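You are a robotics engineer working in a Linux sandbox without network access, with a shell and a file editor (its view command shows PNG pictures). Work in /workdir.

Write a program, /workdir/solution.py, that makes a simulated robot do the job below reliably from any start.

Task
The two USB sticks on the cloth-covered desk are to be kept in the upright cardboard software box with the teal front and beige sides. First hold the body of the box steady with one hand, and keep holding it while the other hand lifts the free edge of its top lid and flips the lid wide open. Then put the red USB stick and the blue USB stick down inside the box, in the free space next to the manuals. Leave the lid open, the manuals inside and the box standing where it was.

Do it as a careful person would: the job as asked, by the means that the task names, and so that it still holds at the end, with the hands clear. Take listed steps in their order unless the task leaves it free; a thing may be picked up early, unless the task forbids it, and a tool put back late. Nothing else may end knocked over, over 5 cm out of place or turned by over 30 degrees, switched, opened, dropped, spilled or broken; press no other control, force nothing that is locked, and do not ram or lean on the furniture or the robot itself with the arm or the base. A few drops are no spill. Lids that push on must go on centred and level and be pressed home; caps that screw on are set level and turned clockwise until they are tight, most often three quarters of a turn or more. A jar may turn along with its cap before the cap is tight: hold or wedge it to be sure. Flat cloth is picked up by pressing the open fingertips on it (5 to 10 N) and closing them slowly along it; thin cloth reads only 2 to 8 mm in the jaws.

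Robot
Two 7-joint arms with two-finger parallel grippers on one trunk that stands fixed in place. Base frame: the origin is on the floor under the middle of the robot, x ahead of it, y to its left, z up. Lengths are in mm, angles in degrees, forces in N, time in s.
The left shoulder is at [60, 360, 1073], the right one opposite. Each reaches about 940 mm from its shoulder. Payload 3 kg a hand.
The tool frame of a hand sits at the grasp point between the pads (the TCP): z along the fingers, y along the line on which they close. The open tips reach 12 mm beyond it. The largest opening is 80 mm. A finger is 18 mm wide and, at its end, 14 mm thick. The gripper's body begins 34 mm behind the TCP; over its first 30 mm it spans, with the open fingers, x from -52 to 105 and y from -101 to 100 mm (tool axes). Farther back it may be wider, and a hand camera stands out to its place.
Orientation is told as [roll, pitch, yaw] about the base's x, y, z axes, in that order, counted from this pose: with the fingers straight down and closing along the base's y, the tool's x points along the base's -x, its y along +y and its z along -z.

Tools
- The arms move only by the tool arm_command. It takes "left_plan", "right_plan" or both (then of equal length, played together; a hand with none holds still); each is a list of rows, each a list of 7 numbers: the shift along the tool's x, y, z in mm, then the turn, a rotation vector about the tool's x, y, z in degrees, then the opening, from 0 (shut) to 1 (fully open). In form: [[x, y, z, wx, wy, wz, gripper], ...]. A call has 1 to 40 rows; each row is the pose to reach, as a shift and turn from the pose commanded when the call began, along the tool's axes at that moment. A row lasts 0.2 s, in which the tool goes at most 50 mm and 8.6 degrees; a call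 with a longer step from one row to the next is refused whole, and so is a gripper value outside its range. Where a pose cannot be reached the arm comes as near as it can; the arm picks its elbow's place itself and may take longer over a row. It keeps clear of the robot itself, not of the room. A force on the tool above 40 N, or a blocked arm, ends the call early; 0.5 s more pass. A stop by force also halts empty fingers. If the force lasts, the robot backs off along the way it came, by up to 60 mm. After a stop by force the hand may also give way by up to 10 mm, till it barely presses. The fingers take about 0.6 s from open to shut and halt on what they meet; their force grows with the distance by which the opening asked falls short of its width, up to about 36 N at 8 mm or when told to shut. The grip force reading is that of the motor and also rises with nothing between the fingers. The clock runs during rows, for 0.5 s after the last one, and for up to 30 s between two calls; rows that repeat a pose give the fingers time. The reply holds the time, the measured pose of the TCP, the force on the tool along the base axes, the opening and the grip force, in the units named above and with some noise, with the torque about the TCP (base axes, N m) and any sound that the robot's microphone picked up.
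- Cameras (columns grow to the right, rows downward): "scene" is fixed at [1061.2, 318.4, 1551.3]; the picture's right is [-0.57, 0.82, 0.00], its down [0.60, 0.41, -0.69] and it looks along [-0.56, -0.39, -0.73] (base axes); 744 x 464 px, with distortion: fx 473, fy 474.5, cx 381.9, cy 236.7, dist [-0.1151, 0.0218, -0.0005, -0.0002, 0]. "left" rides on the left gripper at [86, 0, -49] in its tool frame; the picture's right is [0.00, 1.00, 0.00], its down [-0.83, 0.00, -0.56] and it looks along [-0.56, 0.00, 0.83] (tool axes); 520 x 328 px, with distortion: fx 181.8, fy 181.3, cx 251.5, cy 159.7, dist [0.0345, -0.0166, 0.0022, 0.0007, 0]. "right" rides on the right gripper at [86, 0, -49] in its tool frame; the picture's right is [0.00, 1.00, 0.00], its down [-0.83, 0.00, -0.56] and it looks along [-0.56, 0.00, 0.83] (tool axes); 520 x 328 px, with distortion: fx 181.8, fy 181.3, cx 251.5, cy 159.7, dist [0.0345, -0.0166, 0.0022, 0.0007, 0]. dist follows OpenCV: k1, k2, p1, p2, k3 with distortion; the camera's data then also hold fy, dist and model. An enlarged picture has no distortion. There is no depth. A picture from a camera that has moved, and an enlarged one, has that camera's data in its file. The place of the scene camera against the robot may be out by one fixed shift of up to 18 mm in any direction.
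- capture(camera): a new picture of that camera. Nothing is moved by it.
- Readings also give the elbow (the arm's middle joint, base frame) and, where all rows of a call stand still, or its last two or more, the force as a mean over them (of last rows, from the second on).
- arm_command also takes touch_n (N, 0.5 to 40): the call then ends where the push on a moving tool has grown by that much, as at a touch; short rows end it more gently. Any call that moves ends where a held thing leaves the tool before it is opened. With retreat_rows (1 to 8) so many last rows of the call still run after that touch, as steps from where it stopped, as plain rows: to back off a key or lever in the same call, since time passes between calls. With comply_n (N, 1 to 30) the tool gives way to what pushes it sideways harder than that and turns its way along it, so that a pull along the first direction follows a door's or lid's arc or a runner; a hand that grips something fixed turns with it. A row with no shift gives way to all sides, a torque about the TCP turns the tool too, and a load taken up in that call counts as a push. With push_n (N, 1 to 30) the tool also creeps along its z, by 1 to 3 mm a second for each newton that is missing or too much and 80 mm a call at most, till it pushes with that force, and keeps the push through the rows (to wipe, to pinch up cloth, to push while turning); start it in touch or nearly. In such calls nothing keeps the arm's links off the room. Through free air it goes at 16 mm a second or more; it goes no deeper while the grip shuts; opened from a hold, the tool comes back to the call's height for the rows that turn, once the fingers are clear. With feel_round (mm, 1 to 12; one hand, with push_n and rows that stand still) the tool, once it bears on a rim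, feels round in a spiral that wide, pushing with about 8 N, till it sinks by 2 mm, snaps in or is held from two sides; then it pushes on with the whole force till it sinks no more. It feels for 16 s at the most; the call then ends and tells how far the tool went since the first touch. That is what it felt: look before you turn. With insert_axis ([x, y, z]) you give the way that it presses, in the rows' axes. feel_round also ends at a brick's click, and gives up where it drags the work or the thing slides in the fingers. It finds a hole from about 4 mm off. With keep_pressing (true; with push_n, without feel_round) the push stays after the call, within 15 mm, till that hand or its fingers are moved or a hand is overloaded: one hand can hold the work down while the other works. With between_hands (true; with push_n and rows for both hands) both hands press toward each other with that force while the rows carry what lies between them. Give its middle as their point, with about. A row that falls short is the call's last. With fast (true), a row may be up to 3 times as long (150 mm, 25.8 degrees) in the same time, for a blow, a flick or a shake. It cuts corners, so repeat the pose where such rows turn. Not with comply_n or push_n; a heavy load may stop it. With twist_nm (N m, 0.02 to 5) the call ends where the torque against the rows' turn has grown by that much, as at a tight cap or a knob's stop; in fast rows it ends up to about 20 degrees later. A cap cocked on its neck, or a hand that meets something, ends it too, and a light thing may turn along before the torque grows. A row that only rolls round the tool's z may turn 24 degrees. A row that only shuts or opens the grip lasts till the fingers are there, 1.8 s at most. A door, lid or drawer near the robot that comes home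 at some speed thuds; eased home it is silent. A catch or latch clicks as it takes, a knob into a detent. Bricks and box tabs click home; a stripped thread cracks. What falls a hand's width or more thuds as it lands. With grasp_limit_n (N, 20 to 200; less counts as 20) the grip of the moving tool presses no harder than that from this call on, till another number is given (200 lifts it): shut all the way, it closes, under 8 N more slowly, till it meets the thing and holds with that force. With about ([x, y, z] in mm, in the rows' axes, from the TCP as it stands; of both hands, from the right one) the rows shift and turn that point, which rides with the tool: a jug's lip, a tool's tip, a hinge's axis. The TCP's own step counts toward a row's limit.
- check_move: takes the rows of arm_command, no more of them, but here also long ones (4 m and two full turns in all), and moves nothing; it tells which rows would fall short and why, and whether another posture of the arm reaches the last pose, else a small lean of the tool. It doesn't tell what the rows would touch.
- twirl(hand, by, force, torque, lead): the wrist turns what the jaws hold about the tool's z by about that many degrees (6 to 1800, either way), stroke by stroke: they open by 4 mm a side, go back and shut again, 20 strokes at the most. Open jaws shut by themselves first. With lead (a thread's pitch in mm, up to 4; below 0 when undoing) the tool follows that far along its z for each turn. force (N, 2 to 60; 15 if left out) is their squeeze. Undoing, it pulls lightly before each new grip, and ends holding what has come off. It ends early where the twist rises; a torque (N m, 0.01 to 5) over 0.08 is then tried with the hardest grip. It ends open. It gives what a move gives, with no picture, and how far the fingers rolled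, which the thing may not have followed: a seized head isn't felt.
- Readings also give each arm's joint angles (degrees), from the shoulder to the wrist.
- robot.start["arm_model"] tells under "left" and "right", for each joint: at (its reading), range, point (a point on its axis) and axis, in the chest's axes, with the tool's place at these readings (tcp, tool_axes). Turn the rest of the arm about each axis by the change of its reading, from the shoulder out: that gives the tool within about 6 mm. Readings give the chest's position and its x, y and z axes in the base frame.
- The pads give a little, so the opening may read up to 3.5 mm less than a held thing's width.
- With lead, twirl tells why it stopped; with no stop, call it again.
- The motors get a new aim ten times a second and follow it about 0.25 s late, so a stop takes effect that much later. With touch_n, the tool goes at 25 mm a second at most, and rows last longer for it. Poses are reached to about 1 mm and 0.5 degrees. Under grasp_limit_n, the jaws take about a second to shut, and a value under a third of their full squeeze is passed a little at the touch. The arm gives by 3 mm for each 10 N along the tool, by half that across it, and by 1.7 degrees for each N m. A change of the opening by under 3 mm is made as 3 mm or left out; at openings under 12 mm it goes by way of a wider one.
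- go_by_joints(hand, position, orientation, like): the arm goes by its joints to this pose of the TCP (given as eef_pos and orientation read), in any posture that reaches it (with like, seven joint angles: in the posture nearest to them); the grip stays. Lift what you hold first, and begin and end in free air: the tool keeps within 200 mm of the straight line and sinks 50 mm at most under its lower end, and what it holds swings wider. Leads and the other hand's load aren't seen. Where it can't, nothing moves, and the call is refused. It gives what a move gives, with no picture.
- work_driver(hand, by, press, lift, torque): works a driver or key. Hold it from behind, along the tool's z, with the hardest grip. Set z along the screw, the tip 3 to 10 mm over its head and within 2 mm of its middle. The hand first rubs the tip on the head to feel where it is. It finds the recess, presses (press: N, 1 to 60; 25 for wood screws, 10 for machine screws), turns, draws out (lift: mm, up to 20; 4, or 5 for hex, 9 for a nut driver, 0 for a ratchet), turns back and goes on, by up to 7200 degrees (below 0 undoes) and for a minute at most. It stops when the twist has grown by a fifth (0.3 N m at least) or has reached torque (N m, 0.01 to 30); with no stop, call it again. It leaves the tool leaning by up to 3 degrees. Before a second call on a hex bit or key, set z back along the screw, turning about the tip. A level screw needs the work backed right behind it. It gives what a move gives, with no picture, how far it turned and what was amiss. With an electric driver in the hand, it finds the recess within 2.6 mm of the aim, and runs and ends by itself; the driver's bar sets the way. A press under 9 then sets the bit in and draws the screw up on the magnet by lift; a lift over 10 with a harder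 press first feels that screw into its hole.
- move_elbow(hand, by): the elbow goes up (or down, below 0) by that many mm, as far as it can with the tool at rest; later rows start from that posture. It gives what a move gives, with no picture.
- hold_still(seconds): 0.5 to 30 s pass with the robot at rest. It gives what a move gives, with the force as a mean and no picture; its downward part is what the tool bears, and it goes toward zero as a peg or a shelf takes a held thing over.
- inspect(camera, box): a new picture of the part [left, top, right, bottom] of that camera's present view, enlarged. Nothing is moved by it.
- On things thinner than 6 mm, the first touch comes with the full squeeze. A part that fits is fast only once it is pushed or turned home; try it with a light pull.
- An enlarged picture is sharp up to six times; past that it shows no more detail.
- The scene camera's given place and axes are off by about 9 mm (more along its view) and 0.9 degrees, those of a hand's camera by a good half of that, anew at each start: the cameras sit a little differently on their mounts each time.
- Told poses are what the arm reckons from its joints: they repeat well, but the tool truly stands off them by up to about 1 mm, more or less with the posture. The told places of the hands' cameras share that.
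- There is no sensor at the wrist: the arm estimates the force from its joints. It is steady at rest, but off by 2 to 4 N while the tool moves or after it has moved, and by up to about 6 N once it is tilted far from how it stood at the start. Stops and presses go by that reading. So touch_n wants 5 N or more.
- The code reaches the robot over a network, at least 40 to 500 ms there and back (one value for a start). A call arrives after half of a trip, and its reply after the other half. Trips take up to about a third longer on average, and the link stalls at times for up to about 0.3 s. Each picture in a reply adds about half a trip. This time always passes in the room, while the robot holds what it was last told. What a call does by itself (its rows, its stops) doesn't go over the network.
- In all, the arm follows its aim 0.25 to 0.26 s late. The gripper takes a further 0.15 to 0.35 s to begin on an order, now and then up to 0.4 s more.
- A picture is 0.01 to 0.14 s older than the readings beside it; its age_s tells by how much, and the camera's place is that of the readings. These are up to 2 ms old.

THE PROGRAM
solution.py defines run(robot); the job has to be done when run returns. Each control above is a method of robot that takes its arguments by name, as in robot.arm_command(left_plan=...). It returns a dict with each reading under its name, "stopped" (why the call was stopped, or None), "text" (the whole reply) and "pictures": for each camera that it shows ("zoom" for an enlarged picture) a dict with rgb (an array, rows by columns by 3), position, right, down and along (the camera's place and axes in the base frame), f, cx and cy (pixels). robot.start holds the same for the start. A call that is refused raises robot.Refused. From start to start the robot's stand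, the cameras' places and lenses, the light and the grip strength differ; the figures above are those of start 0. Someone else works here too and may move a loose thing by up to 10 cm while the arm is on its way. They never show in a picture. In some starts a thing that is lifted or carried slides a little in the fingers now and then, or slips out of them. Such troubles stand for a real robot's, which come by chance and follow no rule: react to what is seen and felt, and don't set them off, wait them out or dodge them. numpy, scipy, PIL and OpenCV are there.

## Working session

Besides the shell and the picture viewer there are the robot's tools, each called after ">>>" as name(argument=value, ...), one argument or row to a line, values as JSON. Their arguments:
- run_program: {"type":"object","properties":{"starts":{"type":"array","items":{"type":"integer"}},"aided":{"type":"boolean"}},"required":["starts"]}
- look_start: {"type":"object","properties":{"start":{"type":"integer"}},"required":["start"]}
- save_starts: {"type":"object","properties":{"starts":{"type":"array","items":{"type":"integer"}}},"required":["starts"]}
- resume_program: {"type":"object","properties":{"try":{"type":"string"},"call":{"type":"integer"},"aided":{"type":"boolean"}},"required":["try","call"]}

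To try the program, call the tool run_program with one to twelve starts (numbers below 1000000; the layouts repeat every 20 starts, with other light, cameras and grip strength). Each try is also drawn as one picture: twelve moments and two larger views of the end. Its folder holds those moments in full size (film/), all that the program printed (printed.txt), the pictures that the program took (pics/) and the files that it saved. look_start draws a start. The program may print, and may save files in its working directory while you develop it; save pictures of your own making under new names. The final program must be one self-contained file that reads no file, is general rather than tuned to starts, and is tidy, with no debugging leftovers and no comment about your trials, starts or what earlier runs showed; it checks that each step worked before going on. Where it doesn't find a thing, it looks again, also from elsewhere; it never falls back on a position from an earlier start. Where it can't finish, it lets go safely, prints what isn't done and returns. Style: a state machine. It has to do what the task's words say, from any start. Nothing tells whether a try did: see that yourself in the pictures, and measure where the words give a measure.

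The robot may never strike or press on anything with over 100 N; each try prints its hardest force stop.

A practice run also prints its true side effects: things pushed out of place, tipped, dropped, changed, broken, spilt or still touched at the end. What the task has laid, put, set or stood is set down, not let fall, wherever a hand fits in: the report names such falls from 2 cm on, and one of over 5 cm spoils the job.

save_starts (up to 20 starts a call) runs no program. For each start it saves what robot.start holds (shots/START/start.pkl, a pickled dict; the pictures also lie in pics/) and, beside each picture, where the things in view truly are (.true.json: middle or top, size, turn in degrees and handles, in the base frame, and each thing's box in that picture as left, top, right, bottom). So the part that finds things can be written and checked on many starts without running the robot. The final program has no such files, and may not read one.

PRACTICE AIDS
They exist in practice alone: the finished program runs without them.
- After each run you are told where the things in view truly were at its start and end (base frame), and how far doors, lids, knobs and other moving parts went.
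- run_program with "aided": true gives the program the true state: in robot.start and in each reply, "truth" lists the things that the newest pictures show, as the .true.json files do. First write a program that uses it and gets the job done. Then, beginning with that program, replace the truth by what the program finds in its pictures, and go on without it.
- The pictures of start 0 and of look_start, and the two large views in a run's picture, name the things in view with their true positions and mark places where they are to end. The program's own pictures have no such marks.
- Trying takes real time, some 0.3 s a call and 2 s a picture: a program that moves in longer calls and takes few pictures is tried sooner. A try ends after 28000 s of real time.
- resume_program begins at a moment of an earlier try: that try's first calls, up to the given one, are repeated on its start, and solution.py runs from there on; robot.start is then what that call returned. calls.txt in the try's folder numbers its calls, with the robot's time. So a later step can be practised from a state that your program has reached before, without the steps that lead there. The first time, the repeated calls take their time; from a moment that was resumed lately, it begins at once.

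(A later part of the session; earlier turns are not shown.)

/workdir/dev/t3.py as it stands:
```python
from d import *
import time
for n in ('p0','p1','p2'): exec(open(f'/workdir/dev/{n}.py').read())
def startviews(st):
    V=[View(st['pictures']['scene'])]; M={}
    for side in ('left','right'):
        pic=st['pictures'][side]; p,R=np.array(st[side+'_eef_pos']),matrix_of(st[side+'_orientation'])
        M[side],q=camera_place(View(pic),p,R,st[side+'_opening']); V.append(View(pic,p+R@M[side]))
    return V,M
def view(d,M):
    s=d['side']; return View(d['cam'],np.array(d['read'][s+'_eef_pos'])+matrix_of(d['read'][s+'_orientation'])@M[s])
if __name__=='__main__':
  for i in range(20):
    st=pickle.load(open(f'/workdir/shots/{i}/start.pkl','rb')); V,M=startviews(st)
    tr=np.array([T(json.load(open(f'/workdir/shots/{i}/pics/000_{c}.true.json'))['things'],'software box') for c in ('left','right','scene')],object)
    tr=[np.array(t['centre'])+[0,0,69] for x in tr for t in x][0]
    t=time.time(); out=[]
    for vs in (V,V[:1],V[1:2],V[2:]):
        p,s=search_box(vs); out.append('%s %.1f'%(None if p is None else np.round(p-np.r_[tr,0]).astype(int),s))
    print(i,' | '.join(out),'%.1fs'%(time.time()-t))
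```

```bash
cd /workdir; ls; ls dev; cat dev/p0.py dev/p1.py
```

```text
dev
pics
runs
shots
solution.py
start0
a1.py
a2.py
a3.py
d.py
dm.py
e1.py
e2.py
e3.py
e4.py
e5.py
e6.py
k1.py
k2.py
k3.py
k4.py
lib.py
m.png
m0.png
m1.png
m2.png
m3.png
mont.py
p0.py
p1.py
p2.py
p3.py
pr.sh
t1.py
t2.py
t3.py
t4.py
t5.py
t6.py
t7.py
t8.py
t9.py
"""Hold the software box, flip its lid open and put the two USB sticks into the gap beside the manuals.

Lengths are in mm and angles in degrees. A pose is a point and a matrix whose columns are the axes.
"""
from dataclasses import dataclass
from itertools import product

import cv2
import numpy as np
from scipy import ndimage
from scipy.optimize import least_squares
from scipy.spatial.transform import Rotation

X, Y, Z = np.eye(3)
DOWN = np.diag([-1.0, 1.0, -1.0])        # fingers down, camera on the robot's side
FLIPPED = np.diag([1.0, -1.0, -1.0])     # fingers down, camera on the far side


# ---------------------------------------------------------------- geometry

def turn(axis, degrees):
    return Rotation.from_rotvec(np.multiply(axis, degrees), degrees=True).as_matrix()


def unit(v):
    return v / np.maximum(np.linalg.norm(v, axis=-1, keepdims=True), 1e-9)


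def grid(*values):
    """Every combination of the given values, one to a row."""
    return np.stack(np.meshgrid(*values, indexing="ij"), -1).reshape(-1, len(values)).astype(float)


def matrix_of(orientation):
    return Rotation.from_euler("xyz", orientation, degrees=True).as_matrix() @ DOWN


def orientation_of(axes):
    m = axes @ DOWN.T
    yaw = np.degrees(np.arctan2(m[1, 0], m[0, 0]))
    m = turn(Z, -yaw) @ m
    return np.array([np.degrees(np.arctan2(-m[1, 2], m[1, 1])), np.degrees(np.arctan2(-m[2, 0], m[0, 0])), yaw])


def placed(poses, points):
    """Points of a thing that stands at the poses (x, y, z, yaw): an array of poses by points by 3."""
    poses = np.atleast_2d(poses)
    c, s = np.cos(np.radians(poses[:, 3:4])), np.sin(np.radians(poses[:, 3:4]))
    x, y, z = np.reshape(points, (-1, 3)).T
    return np.stack([c * x - s * y, s * x + c * y, z + 0 * c], -1) + poses[:, None, :3]


def outline(*corners):
    """The segments that join the corners one after the other."""
    return np.array(list(zip(corners, corners[1:])), float)


# ---------------------------------------------------------------- pictures

class View:
    """A picture together with the camera that took it; eye replaces the camera's told place."""

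    def __init__(self, picture, eye=None):
        self.rgb = np.asarray(picture["rgb"], np.float32)
        self.soft = cv2.GaussianBlur(self.rgb, (0, 0), 0.7)
        self.log = np.log(self.soft + 10)
        self.size = np.array(self.rgb.shape[1::-1])
        self.eye = np.array(picture["position"] if eye is None else eye, float)
        self.axes = np.column_stack([picture["right"], picture["down"], picture["along"]]).astype(float)
        self.focal = np.array([picture["f"], picture.get("fy", picture["f"])], float)
        self.centre = np.array([picture["cx"], picture["cy"]], float)
        self.dist = np.array(picture.get("dist", np.zeros(5)), float)

    def project(self, points):
        """Pixels of the points; those far out of the field of view land outside the picture."""
        local = (np.asarray(points) - self.eye) @ self.axes
        flat = local[..., :2] / np.maximum(local[..., 2:], 1e-3)
        x, y = flat[..., 0], flat[..., 1]
        k1, k2, p1, p2, k3 = self.dist
        r2 = np.minimum(x * x + y * y, np.sum((0.6 * self.size / self.focal) ** 2))
        gain = 1 + r2 * (k1 + r2 * (k2 + r2 * k3))
        x, y = np.clip(x, -3, 3), np.clip(y, -3, 3)
        bent = np.stack([x * gain + 2 * p1 * x * y + p2 * (r2 + 2 * x * x),
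                         y * gain + 2 * p2 * x * y + p1 * (r2 + 2 * y * y)], -1)
        return np.where(local[..., 2:] > 1, bent * self.focal + self.centre, -1e4)

    def ray(self, pixels):
        pixels = np.asarray(pixels, float)
        bent = (pixels.reshape(-1, 1, 2) - self.centre) / self.focal
        flat = cv2.undistortPoints(bent, np.eye(3), self.dist).reshape(pixels.shape)
        return unit(flat @ self.axes[:, :2].T + self.axes[:, 2])

    def at_height(self, pixels, height):
        rays = self.ray(pixels)
        return self.eye + rays * (height - self.eye[2]) / np.minimum(rays[..., 2:], -1e-3)

    def shows(self, pixels, border=1):
        return np.all((pixels >= border) & (pixels <= self.size - 1 - border), -1)

    def match(self, colour):
        """How well each pixel has the named colour, from 0 to 1."""
        return COLOURS[colour](self.log[..., 0] - self.log[..., 1], self.log[..., 1] - self.log[..., 2])


def ramp(value, low, high):
    return np.clip((value - low) / (high - low), 0, 1)


# Colours by the logarithms of red over green and of green over blue, which shade leaves alone.
COLOURS = {
    "teal": lambda rg, gb: ramp(rg, -0.12, -0.3) * ramp(abs(gb + 0.03), 0.33, 0.2),
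    "beige": lambda rg, gb: ramp(gb, 0.12, 0.22) * ramp(abs(rg - 0.15), 0.3, 0.2),
    "red": lambda rg, gb: ramp(rg - np.maximum(gb, 0), 0.3, 0.7),
    "blue": lambda rg, gb: ramp(gb, -0.1, -0.35) * ramp(rg, 0.0, -0.2),
}


def sample(image, pixels):
    """The image at the pixels, zero outside it."""
    flat = np.asarray(pixels, np.float32).reshape(-1, 2)
    padded = np.resize(flat, (-(-len(flat) // 1024), 1024, 2))
    values = cv2.remap(np.asarray(image, np.float32), padded, None, cv2.INTER_LINEAR)
    return values.reshape(-1, *image.shape[2:])[:len(flat)].reshape(pixels.shape[:-1] + image.shape[2:])


def blobs(mask, least):
    """Pixels of the connected patches of a mask, the largest first."""
    count, labels, stats, _ = cv2.connectedComponentsWithStats(mask.astype(np.uint8))
    order = sorted(range(1, count), key=lambda i: -stats[i, cv2.CC_STAT_AREA])
    return [np.argwhere(labels == i)[:, ::-1].astype(float) for i in order[:20] if stats[i, cv2.CC_STAT_AREA] >= least]


def climb(score, start, spread, rounds=10, count=300):
    """Searches round start for the best score, which takes one guess to a row."""
    random = np.random.default_rng(0)
    best, mean, shape = np.array(start, float), np.array(start, float), np.diag(np.square(spread, dtype=float))
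    for _ in range(rounds):
        guesses = np.vstack([best, random.multivariate_normal(mean, shape, count)])
        scores = score(guesses)
        elite = guesses[np.argsort(-scores)[:count // 10]]
        best, mean, shape = elite[0], elite.mean(0), 0.3 * shape + np.cov(elite.T)
    return best, scores.max()


def find_edges(view, segments, reach, tint):
    """Cuts the segments into pieces and seeks the strongest edge beside each, in the given mixes of red, green and blue.

    Gives for each piece its segment, its place on that, the pixel of the edge, its normal and its strength.
    """
    lengths = np.linalg.norm(np.diff(view.project(segments), axis=1)[:, 0], axis=1)
    counts = np.clip(np.round(lengths / 16), 1, 8).astype(int)
    index = np.repeat(np.arange(len(segments)), counts)
    part = np.concatenate([(np.arange(n) + 0.5) / n for n in counts])
    along = part[:, None] + np.linspace(-0.35, 0.35, 7) / counts[index, None]
    pixels = view.project(segments[index, :1] + along[..., None] * np.diff(segments, axis=1)[index])
    normal = unit(pixels[:, -1] - pixels[:, 0])[:, ::-1] * [1, -1]
    offsets = np.arange(-reach - 1.5, reach + 1.6, 0.5)
    across = pixels[:, None] + offsets[:, None, None] * normal[:, None, None]
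    profile = sample(view.soft, across).mean(2)
    profile = profile @ np.transpose(tint) / (profile.mean((1, 2), keepdims=True) + 10)
    slope = np.linalg.norm(profile[:, 4:] - profile[:, :-4], axis=-1)
    offsets = offsets[2:-2]
    peaks = (slope[:, 1:-1] >= slope[:, :-2]) & (slope[:, 1:-1] > slope[:, 2:])
    merit = peaks * np.minimum(slope[:, 1:-1], 0.5) * np.exp(-(offsets[1:-1] / reach) ** 2)
    rows, peak = np.arange(len(index)), merit.argmax(1) + 1
    before, top, after = (slope[rows, peak + step] for step in (-1, 0, 1))
    offset = offsets[peak] + 0.25 * np.clip((after - before) / np.maximum(2 * top - before - after, 1e-6), -1, 1)
    strength = ramp(top, 0.03, 0.15) * (merit.max(1) > 0)
    keep = view.shows(across).all((1, 2)) & (lengths[index] > 3)
    return [v[keep] for v in (index, part, pixels[:, 3] + offset[:, None] * normal, normal, strength)]


def fit_edges(views, model, start, spread, reaches, tint=np.eye(3)):
    """Fits the segments model(values, view) to the edges in the views.

    spread tells how far the values may lie from start. Gives the values and the share of the edges that fits.
    """
    values = start = np.array(start, float)

    def gaps(guess):
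        out = []
        for view, (index, part, pixel, normal, _) in zip(views, found):
            a, b = model(guess, view, values)[index].swapaxes(0, 1)
            out.append(np.sum((view.project(a + part[:, None] * (b - a)) - pixel) * normal, 1))
        return np.concatenate(out)

    for reach in reaches:
        found = [find_edges(view, model(values, view, values), reach, tint) for view in views]
        weight = np.concatenate([f[-1] for f in found])
        if len(weight) < 4:
            return values, 0.0
        fit = least_squares(lambda v: np.r_[gaps(v) * weight, (v - start) / spread * 0.3], values,
                            loss="cauchy", f_scale=reach / 4, x_scale=spread, max_nfev=20).x
        share = np.mean((np.abs(gaps(fit)) < 1.2) * weight)
        values = fit
    return values, share


# The border between a finger's dark pad and its light body, in tool axes from the pad's face.
PAD_BORDER = outline((7.9, 9.6, 10.9), (8.3, 9.4, -4.9), (8.7, 8.1, -5.2), (-8.9, 8.2, -5.0))


def camera_place(view, tcp, axes, opening):
    """Where a hand's camera truly sits, in tool axes, by where it sees its own fingers; and how well they fit."""
    brightness = view.log.mean(-1)
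    along = np.linspace(0.1, 0.9, 6)[:, None]
    border = PAD_BORDER + Y * opening / 2
    top, back = (a + along * (b - a) for a, b in border[[0, 2]])
    points = np.array([top + 1.2 * Y, top + 3 * Y, top - 1.2 * Y, top - 5 * Y, back + 1.2 * Y, back - 1.2 * Y])

    def contrast(shifts):
        total = 0
        for side in (1, -1):
            seen = sample(brightness, view.project(tcp + (points * [1, side, 1] - shifts[:, None, None]) @ axes.T))
            light, dark = seen[:, :2].reshape(len(seen), -1), seen[:, 2:4].reshape(len(seen), -1)
            total += np.minimum(light.min(1) - dark.max(1), 0.7) - light.std(1) - dark.std(1)
            total += np.minimum(seen[:, 4] - seen[:, 5], 0.4).mean(1)
        return total

    shifts = grid(*[np.arange(-18, 18.1, 1.5)] * 3)
    rough, _ = climb(contrast, shifts[contrast(shifts).argmax()], [1.5] * 3, rounds=5)
    both = np.concatenate([border, border * [1, -1, 1]])
    shift, share = fit_edges([view], lambda v, *_: tcp + (both - v) @ axes.T, rough, np.full(3, 3.0), (3, 2, 2))
    return (view.eye - tcp) @ axes + shift, share
```

```bash
cd /workdir; cat dev/p2.py dev/p3.py
```

```text
# ---------------------------------------------------------------- the box
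# Its own axes: the origin in the middle of its top, x along it toward the lid's teal stripe, y out of the teal front.

HALF_LENGTH, HALF_WIDTH, BOX_HEIGHT = 69.5, 29.0, 137.0
STRIPE = 47.5                            # where the lid's teal stripe begins


def cuboid_edges(low, high, eye):
    """The edges of a cuboid that an eye, given in the cuboid's axes, can see."""
    bounds = np.array([low, high], float)
    facing = np.array([eye < bounds[0], eye > bounds[1]])
    edges = []
    for (a, b, c), i, j in product(((0, 1, 2), (1, 2, 0), (2, 0, 1)), (0, 1), (0, 1)):
        if facing[i, b] or facing[j, c]:
            edge = bounds.copy()
            edge[:, b], edge[:, c] = bounds[i, b], bounds[j, c]
            edges.append(edge)
    return np.array(edges)


def local(pose, points):
    return (np.asarray(points) - pose[:3]) @ turn(Z, pose[3])


def box_patches():
    """Patches of the shut box and just beside it: points, outward normal, colour and weight."""
    length, width, upper = np.linspace(-62, 62, 7), np.linspace(-23, 23, 3), np.linspace(-80, -8, 4)
    beside = np.r_[grid([-79, 79], [HALF_WIDTH], upper), grid(length, [19], [0]), grid(length, [HALF_WIDTH], [-147])]
    round_stripe = np.r_[grid([60], [-37], [0]), grid([78], width, [0])]
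    return [(grid(length, [HALF_WIDTH], upper), Y, "teal", 2.0), (beside, Y, "teal", -1.0),
            (grid([55, 64], width, [0]), Z, "teal", 1.0), (round_stripe, Z, "teal", -0.5),
            (grid(np.linspace(-62, 42, 6), width, [0]), Z, "beige", 1.0),
            (grid(length, [HALF_WIDTH + 8], [0]), Z, "beige", -0.3),
            (grid([-HALF_LENGTH], width, np.linspace(-125, -10, 5)), -X, "beige", 0.7)]


def box_likeness(views):
    """A score of how much the views look like the shut box at given poses."""
    maps = [{c: cv2.GaussianBlur(v.match(c), (0, 0), 1.2) for c in ("teal", "beige")} for v in views]
    patches = box_patches()

    def score(poses):
        total = np.zeros(len(poses))
        for points, normal, colour, weight in patches:
            world = placed(poses, points)
            outward = placed(poses, normal)[:, 0] - poses[:, :3]
            for view, colours in zip(views, maps):
                facing = ramp(np.sum(unit(view.eye - world.mean(1)) * outward, 1), 0.05, 0.35)
                pixels = view.project(world)
                seen = sample(colours[colour], pixels) - (0.3 * view.shows(pixels) if weight > 0 else 0)
                total += weight * facing * seen.mean(1)
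        return total

    return score


def search_box(views):
    """The likeliest pose of the shut box, sought along the rays through teal patches; and its score."""
    score = box_likeness(views)
    guesses = []
    for view in views:
        for blob in blobs(cv2.blur(view.match("teal"), (3, 3)) > 0.5, 25)[:8]:
            centres = view.eye + np.arange(120, 1300, 20)[:, None] * view.ray(blob.mean(0))
            for yaw, patch in product(range(-45, 46, 15), ([0, HALF_WIDTH, -45], [60, 0, 0])):
                tops = centres - turn(Z, yaw) @ patch
                guesses += [[*top, yaw] for top in tops if 350 < top[0] < 950 and 750 < top[2] < 1100]
    if not guesses:
        return None, 0.0
    guesses = np.array(guesses)
    starts = guesses[np.argsort(-score(guesses))[:4]]
    return max((climb(score, start, [15, 15, 15, 8], count=200) for start in starts), key=lambda found: found[1])


def shut_box_edges(pose, view, about):
    edges = cuboid_edges([-HALF_LENGTH, -HALF_WIDTH, -BOX_HEIGHT], [HALF_LENGTH, HALF_WIDTH, 0], local(about, view.eye))
    stripe = outline((STRIPE, -HALF_WIDTH, 0), (STRIPE, HALF_WIDTH, 0))
    return placed(pose, np.r_[edges, stripe]).reshape(-1, 2, 3)


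def open_box_edges(pose, view, about):
    """The edges of the teal front, which the lid does not hide when it is open."""
    corners = [(x * HALF_LENGTH, HALF_WIDTH, z) for x, z in ((-1, -0.7), (1, -0.7), (1, -BOX_HEIGHT), (-1, -BOX_HEIGHT), (-1, -0.7))]
    return placed(pose, outline(*corners)).reshape(-1, 2, 3)


def measure_box(view, last, edges=shut_box_edges, height_known=True):
    """The pose of the box in one close view, near its last pose or wherever it has been moved; or None."""
    def fit(guess):
        return fit_edges([view], edges, guess, np.array([5, 5, 8, 3]), (9, 6, 4, 2.5, 2))

    def sound(found):
        return found[1] * (not height_known or abs(found[0][2] - last[2]) < 6)

    best = fit(last)
    if sound(best) < 0.75:
        score = box_likeness([view])
        guesses = last + grid(*[np.arange(-120, 121, 12)] * 2, [0], [-20, -10, 0, 10, 20])
        rough, _ = climb(score, guesses[score(guesses).argmax()], [8, 8, 1 if height_known else 10, 4])
        fits = [fit(np.r_[view.eye + (rough[:3] - view.eye) * far, rough[3]]) for far in np.arange(0.85, 1.16, 0.05)]
        best = max([best] + fits, key=sound)
    return best[0] if sound(best) >= 0.6 else None


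def lid_corners(angle):
    edge = 2 * HALF_WIDTH * np.array([np.cos(np.radians(angle)), np.sin(np.radians(angle))]) - [HALF_WIDTH, 0]
    return np.array([(-HALF_LENGTH, -HALF_WIDTH, 0), (-HALF_LENGTH, *edge), (HALF_LENGTH, *edge), (HALF_LENGTH, -HALF_WIDTH, 0)])


def lid_angle(view, pose):
    """How far the lid stands open, seen from above; None if its outline is not found."""
    def model(values, *_):
        return placed(pose + [values[1], values[2], 0, 0], outline(*lid_corners(values[0]))).reshape(-1, 2, 3)

    def covered(angle):
        a, b, c, d = placed(pose, lid_corners(angle))[0]
        across = grid(np.linspace(0.1, 0.8, 8), np.linspace(0.1, 0.9, 6))
        return sample(beige, view.project(a + across[:, :1] * (d - a) + across[:, 1:] * (b - a))).mean()

    beige = view.match("beige")
    fits = [fit_edges([view], model, [angle, 0, 0], np.array([10, 0.5, 0.5]), (8, 4, 2)) for angle in range(0, 171, 10)]
    values, share = max(fits, key=lambda found: found[1] * covered(found[0][0]))
    return values[0] if share > 0.5 else None


def find_gap(view, pose):
    """The middle of the dark gap beside the manuals, across the box; None if there is none to take a stick."""
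    across, along = np.arange(-HALF_WIDTH + 1, HALF_WIDTH - 0.9, 0.5), np.linspace(-50, 50, 21)
    pixels = view.project(placed(pose, grid(across, along, [-4]))[0])
    profile = np.median(sample(view.soft.mean(-1), pixels).reshape(len(across), -1), 1)
    runs, count = ndimage.label(profile < 0.55 * np.percentile(profile, 80))
    widest = max((across[runs == i + 1] for i in range(count)), key=len, default=across[:1])
    return widest.mean() if 15 < np.ptp(widest) < 40 else None


def box_points(pose, angle):
    """Points all over the top of the box and its open lid."""
    a, b, _, d = lid_corners(angle)
    across = grid(np.linspace(0, 1, 36), np.linspace(0, 1, 16))
    lid = a + across[:, :1] * (d - a) + across[:, 1:] * (b - a)
    return placed(pose, np.r_[lid, a + across[:, :1] * (d - a) + across[:, 1:] * 2 * HALF_WIDTH * Y])[0]


# ---------------------------------------------------------------- the sticks
# Only the coloured body is sought: the origin in its middle, x along it, y across its broad face.

STICK = np.array([20.6, 9.3, 5.0])       # half sizes of the body
PLUG = 12.0                              # the metal plug stands out this far at one end
ROUNDING = 2.0
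TINTS = {"red": [[2, -2, 0]], "blue": [[-2, 0, 2]]}


def stick_outline(centre, axes, view, about_centre, about_axes):
    """The outline of the rounded body; which edges form it is settled at the pose "about"."""
    core = STICK - ROUNDING
    eye = (view.eye - about_centre) @ about_axes
    edges = []
    for (a, b, c), i, j in product(((0, 1, 2), (1, 2, 0), (2, 0, 1)), (-1, 1), (-1, 1)):
        if (i * eye[b] > core[b]) != (j * eye[c] > core[c]):
            edge = np.array([-core, core])
            edge[:, b], edge[:, c] = i * core[b], j * core[c]
            outward = unit(np.cross(edge[1] - edge[0], eye - edge[0]))
            edges.append(edge + ROUNDING * outward * np.sign(outward @ edge[0]))
    return centre + np.array(edges) @ axes.T


def lying(pose, on_edge):
    return pose[:3], turn(Z, pose[3]) @ turn(X, 90 * on_edge)


def stick_likeness(views, colour, on_edge):
    """A score of how much the views look like the stick lying at given poses."""
    length, width, height = STICK[[0, 2, 1]] if on_edge else STICK
    inside = grid(np.linspace(3 - length, length - 3, 7), [2.5 - width, 0, width - 2.5], [height - 1.5])
    beside = grid(np.linspace(-length, length, 5), [-width - 5.5, width + 5.5], [0])
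    beyond = grid([-length - 5.5, length + 5.5], [-4, 4], [0])
    maps = [view.match(colour) for view in views]

    def score(poses):
        total = np.zeros(len(poses))
        for view, seen in zip(views, maps):
            on, side, end = (sample(seen, view.project(placed(poses, p))) for p in (inside, beside, beyond))
            ends = np.minimum(on[:, :6].mean(1), on[:, -6:].mean(1))
            shown = view.shows(view.project(poses[:, :3]))
            total += np.maximum((on.mean(1) + ends) / 2 - side.mean(1) - end.mean(1), -0.1) - 0.1 * shown
        return total

    return score


def search_stick(views, colour, heights):
    """Poses at which the stick may lie, as (score, pose, on edge), the likeliest first."""
    scores = [stick_likeness(views, colour, on_edge) for on_edge in (False, True)]
    found = []
    for view in views:
        mask = cv2.morphologyEx((view.match(colour) > 0.4).astype(np.uint8), cv2.MORPH_CLOSE, np.ones((3, 3)))
        for blob in blobs(mask, 12):
            middle = blob.mean(0)
            flat = view.at_height(blob, heights.mean())[:, :2]
            long = np.linalg.eigh(np.cov(flat.T))[1][:, 1]
            centres = np.array([view.at_height(middle, h) for h in heights])
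            guesses = np.c_[centres, np.full(len(heights), np.degrees(np.arctan2(long[1], long[0])))]
            for on_edge, score in enumerate(scores):
                values = score(guesses)
                if values.max() > 0.1:
                    pose, value = climb(score, guesses[values.argmax()], [2, 2, 3, 6], rounds=4, count=100)
                    found.append((value, pose, bool(on_edge)))
    return sorted(found, key=lambda f: -f[0])


def measure_stick(views, colour, guess, on_edge, spread=(5, 5, 8, 10)):
    """The pose of the lying stick from its outline, and the share of the outline that fits."""
    def model(pose, view, about):
        return stick_outline(*lying(pose, on_edge), view, *lying(about, on_edge))
    scale = views[0].focal[0] / np.linalg.norm(views[0].eye - guess[:3])
    return fit_edges(views, model, guess, np.array(spread), np.maximum(np.array([3, 2, 1, 0]) * scale, 2), TINTS[colour])
```

```bash
cd /workdir; cat dev/lib.py dev/a2.py; cat dev/d.py dev/t8.py
```

```text
import numpy as np, cv2, time
from scipy.spatial.transform import Rotation as Rot
np.set_printoptions(precision=1, suppress=True, linewidth=200)
DOWN = np.diag([-1.0, 1.0, -1.0])
def rot_of(rpy): return Rot.from_euler('xyz', rpy, degrees=True).as_matrix() @ DOWN
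def rpy_of(R):
    M = R @ DOWN.T
    yaw = np.arctan2(M[1, 0], M[0, 0]); N = turn([0, 0, 1], -np.degrees(yaw)) @ M
    return np.degrees([np.arctan2(-N[1, 2], N[1, 1]), np.arctan2(-N[2, 0], N[0, 0]), yaw])
def turn(axis, deg):
    a = np.array(axis, float); return Rot.from_rotvec(a / np.linalg.norm(a) * np.radians(deg)).as_matrix()
def frame(z, y):
    z = np.array(z, float); z /= np.linalg.norm(z)
    y = np.array(y, float); y -= z * (y @ z); y /= np.linalg.norm(y)
    return np.column_stack([np.cross(y, z), y, z])
class Bot:
    def __init__(s, robot):
        s.r = robot; s.last = robot.start; s.grip = {h: min(1, robot.start[h + '_opening'] / 80) for h in ('left', 'right')}
        s.n = 0
    def pose(s, h): return np.array(s.last[h + '_eef_pos'], float), rot_of(s.last[h + '_orientation'])
    def note(s, rep, tag=''):
        if 'left_eef_pos' in rep: s.last = rep
        return rep
    def show(s, tag, h):
        r = s.last
        print(tag, 't=%.1f' % r['time_s'], h, r[h + '_eef_pos'], r[h + '_orientation'], 'F', r[h + '_contact_force'], 'M', r[h+'_moment'], 'open', r[h + '_opening'], r[h + '_gripper_force'], 'q', r[h + '_joint angles'], 'STOP' if r['stopped'] else '', r['stopped'] or '')
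    def rows(s, h, way, step=40, ang=7.5):
        p0, R0 = s.pose(h); p, R = p0, R0; out = []
        for w in way:
            q, Q = np.array(w[0], float), (R if w[1] is None else w[1])
            g = s.grip[h] if len(w) < 3 or w[2] is None else w[2]
            rv = Rot.from_matrix(R.T @ Q).as_rotvec()
            n = int(max(1, np.ceil(np.linalg.norm(q - p) / step), np.ceil(np.degrees(np.linalg.norm(rv)) / ang)))
            for i in range(1, n + 1):
                pi = p + (q - p) * i / n; Ri = R @ Rot.from_rotvec(rv * i / n).as_matrix()
                out.append([*(R0.T @ (pi - p0)), *np.degrees(Rot.from_matrix(R0.T @ Ri).as_rotvec()), g])
            p, R = q, Q; s.grip[h] = g
        return [[float(v) for v in r] for r in out]
    def move(s, h, *way, step=40, ang=7.5, tag='move', **kw):
        rows = s.rows(h, way, step, ang)
        rep = s.note(s.r.arm_command(**{h + '_plan': rows}, **kw)); s.show(tag, h); return rep
    def joints(s, h, p, R, like=None):
        kw = {} if like is None else {'like': [float(v) for v in like]}
        rep = s.note(s.r.go_by_joints(hand=h, position=[float(v) for v in p], orientation=[float(v) for v in rpy_of(R)], **kw)); s.show('joints', h); return rep
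def project(c, P):
    d = np.atleast_2d(P) - c['position']
    z = d @ c['along']; x = d @ c['right'] / z; y = d @ c['down'] / z
    k = c.get('dist')
    if k is not None:
        r2 = x * x + y * y; f = 1 + k[0] * r2 + k[1] * r2 ** 2 + k[4] * r2 ** 3
        x, y = x * f + 2 * k[2] * x * y + k[3] * (r2 + 2 * x * x), y * f + k[2] * (r2 + 2 * y * y) + 2 * k[3] * x * y
    return np.column_stack([c['cx'] + c['f'] * x, c['cy'] + c.get('fy', c['f']) * y])
class Arm:
    def __init__(s, start, h):
        m = start['arm_model'][h]; C = np.array(start['chest axes'], float).T; o = np.array(start['chest position'], float)
        s.q0 = np.array(m['at'], float); s.lo, s.hi = np.array(m['range'], float).T
        s.pt = np.array(m['point'], float) @ C.T + o; s.ax = np.array(m['axis'], float) @ C.T
        s.ax /= np.linalg.norm(s.ax, axis=1)[:, None]
        s.p0 = C @ np.array(m['tcp'], float) + o; s.R0 = C @ np.array(m['tool_axes'], float).T
        s.K = [np.array([[0, -a[2], a[1]], [a[2], 0, -a[0]], [-a[1], a[0], 0]]) for a in s.ax]
    def fk(s, q):
        R, t = np.eye(3), np.zeros(3); P = np.zeros((7, 3)); A = np.zeros((7, 3))
        for i, d in enumerate(np.radians(q - s.q0)):
            P[i], A[i] = R @ s.pt[i] + t, R @ s.ax[i]
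            E = np.eye(3) + np.sin(d) * s.K[i] + (1 - np.cos(d)) * s.K[i] @ s.K[i]
            t = t + R @ (s.pt[i] - E @ s.pt[i]); R = R @ E
        return R @ s.p0 + t, R @ s.R0, P, A
    def ik(s, p, R, q, n=80, pad=0, centre=0.0):
        q = np.array(q, float); mid = (s.lo + s.hi) / 2; half = (s.hi - s.lo) / 2
        for it in range(n):
            x, X, P, A = s.fk(q)
            e = np.r_[p - x, 300 * cv2.Rodrigues(R @ X.T)[0].ravel()]
            if np.linalg.norm(e) < 0.3 and (centre == 0 or it > n // 2): break
            J = np.vstack([np.cross(A, x - P).T, 300 * A.T])
            Ji = J.T @ np.linalg.inv(J @ J.T + 25 * np.eye(6))
            d = np.degrees(Ji @ e)
            if centre and it < n // 2: d += (np.eye(7) - Ji @ J) @ (-centre * ((q - mid) / half) ** 5)
            d *= min(1, 15 / (np.abs(d).max() + 1e-9))
            q = np.clip(q + d, s.lo + pad, s.hi - pad)
        return q, float(np.linalg.norm(e))
    def margin(s, q): return float(np.minimum(q - s.lo, s.hi - q).min())
def truth(rep, name):
    return [t for t in rep.get('truth', []) if t['name'] == name]
def zoom(robot, cam, P, half, c=None):
    c = c or robot.capture(camera=cam)['pictures'][cam]
    u = project(c, P)[0]; H, W = c['rgb'].shape[:2]; hh = half * H / W
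    u = np.clip(u, [half, hh], [W - half, H - hh])
    return robot.inspect(camera=cam, box=[int(u[0] - half), int(u[1] - hh), int(u[0] + half), int(u[1] + hh)])
import pickle
LOG=open('log.txt','w')
_print=print
def print(*a): _print(*a,file=LOG,flush=True)
UP = np.array([0, 0, 1.0])
class Hand:
    def __init__(s, link, side):
        s.l, s.side = link, side; s.arm = Arm(link.r.start, side); s.grip = 1.0; s.sync()
        c = link.r.start['pictures'][side]
        s.mount = s.R.T @ (c['position'] - s.p); s.cax = s.R.T @ np.column_stack([c['right'], c['down'], c['along']]); s.lens = c
    def read(s, k): return s.l.last[s.side + '_' + k]
    def pose(s): return np.array(s.read('eef_pos'), float), rot_of(s.read('orientation'))
    def sync(s): s.p, s.R = s.pose()
    def show(s, tag):
        r = s.l.last; h = s.side
        print(tag, 't=%.1f' % r['time_s'], h, np.array(r[h + '_eef_pos']), 'err', s.pose()[0] - s.p, r[h + '_orientation'], 'F', r[h + '_contact_force'], 'open', r[h + '_opening'], r[h + '_gripper_force'], 'q', r[h + '_joint angles'], ('STOP ' + r['stopped']) if r['stopped'] else '', r.get('heard', ''))
    def go(s, *way, step=40, ang=7.5, tag='go', grip=None, wait=0, **kw):
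        if grip is not None: s.grip = grip
        p, R = s.p, s.R; rows = []
        for q, Q in way:
            q = np.array(q, float); Q = R if Q is None else Q
            rv = Rot.from_matrix(R.T @ Q).as_rotvec()
            n = int(max(1, np.ceil(np.linalg.norm(q - p) / step), np.ceil(np.degrees(np.linalg.norm(rv)) / ang)))
            for i in range(1, n + 1):
                Ri = R @ Rot.from_rotvec(rv * i / n).as_matrix()
                rows.append([float(v) for v in (*(s.R.T @ (p + (q - p) * i / n - s.p)), *np.degrees(Rot.from_matrix(s.R.T @ Ri).as_rotvec()), s.grip)])
            p, R = q, Q
        rows += rows[-1:] * wait
        rep = s.l.call('arm_command', **{s.side + '_plan': rows}, **kw)
        s.p, s.R = p, R
        s.show(tag)
        if rep['stopped'] or np.linalg.norm(s.pose()[0] - p) > 5: s.sync()
        return rep
    def swing(s, p, R, seed):
        q, e = s.arm.ik(np.array(p, float), R, seed, centre=20)
        s.l.call('go_by_joints', hand=s.side, position=[float(v) for v in p], orientation=[float(v) for v in rpy_of(R)], like=[float(v) for v in q])
        s.p, s.R = np.array(p, float), R; s.show('swing')
    def cam(s):
        p, R = s.pose(); A = R @ s.cax
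        return dict(s.lens, position=p + R @ s.mount, right=A[:, 0], down=A[:, 1], along=A[:, 2])
    def look(s, tag, P=None, half=100):
        if P is None: rep = s.l.call('capture', camera=s.side); c = rep['pictures'][s.side]
        else:
            u = project(s.cam(), P)[0]; hh = half * 328 / 520
            u = np.clip(u, [half, hh], [520 - half, 328 - hh])
            rep = s.l.call('inspect', camera=s.side, box=[int(u[0] - half), int(u[1] - hh), int(u[0] + half), int(u[1] + hh)]); c = rep['pictures']['zoom']
        s.l.data.append(dict(tag=tag, side=s.side, cam=c, truth=rep.get('truth'), read={k: v for k, v in s.l.last.items() if k not in ('pictures', 'truth', 'arm_model')}))
        return rep
class Link:
    def __init__(s, robot): s.r = robot; s.last = robot.start; s.data = []; s.known = {}; s.see(robot.start)
    def call(s, name, **kw):
        rep = getattr(s.r, name)(**kw)
        if 'left_eef_pos' in rep: s.last = rep
        s.see(rep); return rep
    def see(s, rep):
        st = truth(rep, 'usb stick')
        for t in rep.get('truth', []):
            n = t['name']
            if n == 'usb stick':
                if 'red' not in s.known or 'blue' not in s.known: n = 'red' if t['centre'][0] == max(u['centre'][0] for u in st) else 'blue'
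                else:
                    d = lambda u, k: np.linalg.norm(np.subtract(u['centre'], s.known[k]['centre']))
                    if len(st) == 2:
                        first = d(st[0], 'red') + d(st[1], 'blue') < d(st[0], 'blue') + d(st[1], 'red')
                        n = 'red' if (t is st[0]) == first else 'blue'
                    else: n = s.cur if d(t, 'red' if s.cur == 'blue' else 'blue') > 3 else ('red' if s.cur == 'blue' else 'blue')
            elif n == 'manual': n = 'manual%d' % t['size'][1]
            if n in s.known and (np.abs(np.subtract(t['centre'], s.known[n]['centre'])).max() > 2.5):
                print('      CHANGE', rep.get('time_s'), n, s.known[n]['centre'], '->', {k: t.get(k) for k in ('centre', 'yaw', 'tilt', 'now') if k in t})
            s.known[n] = t
    cur = 'red'

def run(robot):
    l = Link(robot)
    try: job(l)
    finally: pickle.dump(dict(start=robot.start, data=l.data), open('data.pkl', 'wb'))
def job(l):
    L, Rr = Hand(l, 'left'), Hand(l, 'right')
    box = lambda: np.array(l.known['software box']['centre']) + [0, 0, 69]
    for h in (L, Rr):
        h.look('fingers', h.p + h.R @ [0, 0, -5], 150)
        h.go((h.p, h.R), grip=0.25, wait=5); h.look('fingers20', h.p + h.R @ [0, 0, -5], 70)
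        h.go((h.p, h.R), grip=1.0, wait=4)
    F = DOWN @ turn([0, 0, 1], 180)
    top = box(); RS = [5, 18, 6, 92, -2, 70, -168]
    park = [520, -560, 1200]
    Rr.swing(park, F, RS)
    H = turn([0, 1, 0], -90) @ F
    hold = lambda: box() + [-69.5 + 20, 0, -75]
    L.swing(hold() + [-110, 110, 130], H, [72, 66, -27, 69, -95, 53, -39])
    L.look('box_side_full'); L.look('box_side', box() - [20, 0, 60], 130)
    L.go((hold() + [-80, 0, 20], H)); L.look('box_near')
    top = box(); Rr.go((top + [10, -10, 170], F))
    Rr.look('box_top_full'); top = box(); Rr.look('box_top', top - [0, 0, 0], 125)
    L.go((hold() + [-40, 0, 0], H)); L.look('box_near2')
    L.go((hold(), H), step=15, touch_n=8)
    L.go((L.p, H), grip=0.0, wait=7, grasp_limit_n=20, tag='grip')
    L.look('held'); Rr.look('box_held', box(), 125)
    top = box(); hinge = top + [-5, -29, 0]
    R = turn([1, 0, 0], 5) @ F
    def at(phi, r, z): return hinge + r * np.array([0, np.cos(np.radians(phi)), np.sin(np.radians(phi))]) - R @ [0, -40, z]
    Rr.go((at(0, 64, 4) + [0, 0, 30], R)); Rr.go((at(0, 64, 4), R), step=10)
    Rr.go((at(0, 54, 4), R), step=1, touch_n=5, tag='touch'); L.show('   ')
    r = Rr.p[1] - at(0, 0, 4)[1]; print('radius', r)
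    Rr.go(*[(at(p, r, 4), R) for p in (3, 6, 10, 15, 20, 25, 30, 35, 40)], step=2); L.show('   ')
    L.look('lid40')
    Rr.go(*[(at(p, 48, 12), R) for p in range(50, 165, 8)], step=8)
    Rr.go((Rr.p + [0, 0, 50], R), (top + [10, -18, 170], F))
    Rr.look('open', top + [0, -28, 0], 125); L.look('open_side')
    L.go((L.p, H), grip=1.0, wait=4)
    L.go((L.p + [-80, 0, 0], H), (L.p + [-100, 130, 130], H))
    Rr.look('open_free', top + [0, -28, 0], 125)
    LS = [20, 65, 5, 66, -48, 26, -119]
    for name, dx in (('red', 25), ('blue', -25)):
        l.cur = name
        Rr.go((top + [-60, -280, 200], F))
        for attempt in range(3):
            def grasp():
                k = l.known[name]; a = np.radians(k['yaw'] + 90); d = np.array([np.cos(a), np.sin(a), 0]); d *= np.sign(d[0])
                t = 32 if k['centre'][0] > 780 else 25
                G = turn([0, 0, 1], np.degrees(np.arctan2(d[1], d[0]))) @ turn([0, 1, 0], -t) @ F
                return np.array(k['centre']) - 16 * d + [0, 0, 10], G, t
            g, G, t = grasp(); V = turn([0, 1, 0], -25) @ F
            c = np.array([min(g[0] - 40, 770), g[1], 970])
            L.swing(c, V, LS); L.look(name + '_scan0')
            if attempt == 0:
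                for i, o in enumerate(([0, 50, 0], [-50, 0, 0], [0, -50, 0])):
                    L.go((c + o, V)); L.look(name + '_scan%d' % (i + 1))
            for again in range(3):
                g, G, t = grasp()
                L.go((g + [-25, 0, 70], G), grip=0.5); L.look(name + '_near', g + [18, 0, -8], 130)
                if np.linalg.norm(grasp()[0] - g) > 3: _print(name, 'moved before near', g, grasp()[0]); continue
                L.go((g + [0, 0, 20], G)); L.look(name + '_low', g + [18, 0, -8], 130)
                if np.linalg.norm(grasp()[0] - g) > 3: _print(name, 'moved before low', g, grasp()[0]); continue
                break
            L.go((g + [0, 0, -4], G), touch_n=6, step=10)
            L.go((L.p, G), grip=0.0, wait=6, grasp_limit_n=200, tag='grip')
            inhand = lambda: L.p + L.R @ [15, 0, 15]
            def rel(tag):
                L.look(name + tag, inhand(), 110); p, R = L.pose(); k = l.known[name]
                print('      in hand', R.T @ (np.array(k['centre']) - p), k['yaw'], k['tilt'])
                if L.read('opening') < 8:
                    _print(name, 'lost at', tag, k['centre'], k['yaw'], k['tilt'], 't', l.last['time_s'])
                    L.go((L.p + [0, 0, 40], L.R), grip=1.0, wait=3); L.look(name + '_lost'); return True
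            if rel('_grip'): continue
            L.go((L.p + [-20, 0, 60], G), step=25)
            if rel('_lift'): continue
            D = frame([0, -np.cos(np.radians(t)), -np.sin(np.radians(t))], [1, 0, 0])
            top = box(); aim = top + [dx, -17 + 10, 0]
            L.go((top + [dx + 30, 220, -20], G))
            if rel('_carry'): continue
            L.swing(top + [dx, 170, 70], D, [28, 69, 28, 49, 66, 37, -105])
            if rel('_turned'): continue
            L.go((aim + [0, 0, 70], D))
            if rel('_over'): L.go((top + [0, 260, 120], D)); continue
            aim[1] += top[1] - 17 - l.known[name]['centre'][1]
            L.go((aim + [0, 0, 60], D)); L.go((aim + [0, 0, 14], D), step=10, touch_n=6)
            L.go((L.p, D), grip=0.5, wait=6, tag='release')
            L.go((L.p + [0, 30, 50], D), (top + [0, 260, 120], D))
            break
        Rr.go((top + [-60, -17, 130], F)); Rr.look(name + '_check', top + [0, -17, -110], 60); Rr.look(name + '_check_full')
import sys, pickle, cv2, numpy as np, json, glob
sys.path.insert(0,'/workdir/dev')
from mont import mont
np.set_printoptions(precision=1, suppress=True, linewidth=200)
def load(r): return pickle.load(open(f'/workdir/runs/{r}/data.pkl','rb'))
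def get(D,tag,side=None): return [d for d in D['data'] if d['tag']==tag and side in (None,d['side'])]
RUNS=['009_start%d'%i for i in (0,1,2,4,5,6)]
def parts(*names):
    g={}
    for n in names: exec(compile(open(f'/workdir/dev/{n}.py').read(),n,'exec'),g)
    g.pop('__builtins__',None); return g
def draw(view,segs,im=None,s=2,col=(0,255,255)):
    if im is None: im=cv2.resize(view.rgb[:,:,::-1].astype(np.uint8),None,fx=s,fy=s,interpolation=cv2.INTER_CUBIC)
    for a,b in segs:
        P=view.project(a+np.linspace(0,1,8)[:,None]*(b-a))
        if np.abs(P).max()<3000: cv2.polylines(im,[np.round(((P+.5)*s-.5)*16).astype(np.int32)],False,col,1,cv2.LINE_AA,4)
    return im
def T(truth,name): return [t for t in truth if t['name']==name]
from t3 import *
exec(open('/workdir/dev/p3.py').read())
def raised(views,ground,levels=np.r_[-40,-20,-10,np.arange(-4,64,4.),np.arange(64,130,8.)],sig=1.5):
    detail=[]
    for v in views:
        g=v.soft/(cv2.GaussianBlur(v.soft,(0,0),6).mean(-1,keepdims=True)+25)
        detail.append(g-cv2.GaussianBlur(g,(0,0),3))
    out=[]
    for ref,own in zip(views,detail):
        px=grid(np.arange(ref.limit),np.arange(60,ref.size[0]-60))[:,::-1].reshape(-1,ref.size[0]-120,2)
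        rays=ref.ray(px); step=rays/np.minimum(rays[...,2:],-.1); mine=sample(own,px)
        C=[];OK=[]
        for h in levels:
            P=ref.eye+step*(ground+h-ref.eye[2]); c=[];ok=[]
            for v,im in zip(views,detail):
                if v is ref: continue
                q=v.project(P); ok.append(v.shows(q,3)&(q[...,1]<v.limit))
                c.append(cv2.GaussianBlur(np.abs(sample(im,q)-mine).mean(-1),(0,0),sig))
            C.append(np.mean(c,0)); OK.append(np.all(ok,0))
        C=np.array(C); OK=np.array(OK); Cm=np.where(OK,C,9)
        best=Cm.argmin(0); cb=Cm.min(0); H=levels[best]
        low=Cm[levels<=4].min(0)
        rival=np.where(np.abs(levels[:,None,None]-H)>16,Cm,9).min(0)
        tex=cv2.GaussianBlur(np.abs(mine).mean(-1),(0,0),1)
        good=OK[levels==0][0]&(cb<0.6*np.minimum(low,rival))&(low-cb>0.008)&(cb<0.6*tex)&(best<len(levels)-1)
        out.append((ref.eye+step*(ground+H[...,None]-ref.eye[2]))[good])
    return out
if __name__=='__main__':
  ims=[]
  from scipy.spatial import cKDTree
  for r in (RUNS[1],RUNS[2],RUNS[4]):
    D=load(r); V,M=startviews(D['start']); tr=np.r_[np.array(T(D['start']['truth'],'software box')[0]['centre'])+[0,0,69],0]
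    for c,o in (('red',[159,239,-182]),('blue',[-81,419,-182])):
        vs=[]
        for i in (1,2,3):
            d=get(D,c+'_scan%d'%i)[0]; v=view(d,M); R=matrix_of(d['read']['left_orientation'])
            v.limit=int(v.project(np.array(d['read']['left_eef_pos'])+R@[11,0,13])[1]); vs.append(v)
        t=time.time(); Ps=raised(vs,750); print(time.time()-t,[len(p) for p in Ps])
        ctr=tr[:3]+o+[-20,0,0]; ax=np.arange(-220,220,1.); xy=grid(ax,ax)+ctr[:2]
        img=sample(vs[1].rgb,vs[1].project(np.c_[xy,np.full(len(xy),750)])).reshape(440,440,3)
        img=np.clip(img,0,255).astype(np.uint8)[::-1,::-1,::-1].copy()
        for mode in (0,1):
            im=img//2
            P=np.vstack(Ps) if mode==0 else np.vstack([p[cKDTree(np.vstack([q for q in Ps if q is not p])).query(p/[1,1,1])[0]<5] for p in Ps])
            P=P[np.argsort(P[:,2])]; col=cv2.applyColorMap(np.clip((P[:,2]-740)*255/80,0,255).astype(np.uint8)[:,None],cv2.COLORMAP_TURBO)[:,0]
            for p,k in zip(P,col): cv2.circle(im,(int(220-p[1]+ctr[1]),int(220-p[0]+ctr[0])),1,k.tolist(),-1)
            ims.append(im)
  mont(ims,'m.png',4,440)
```

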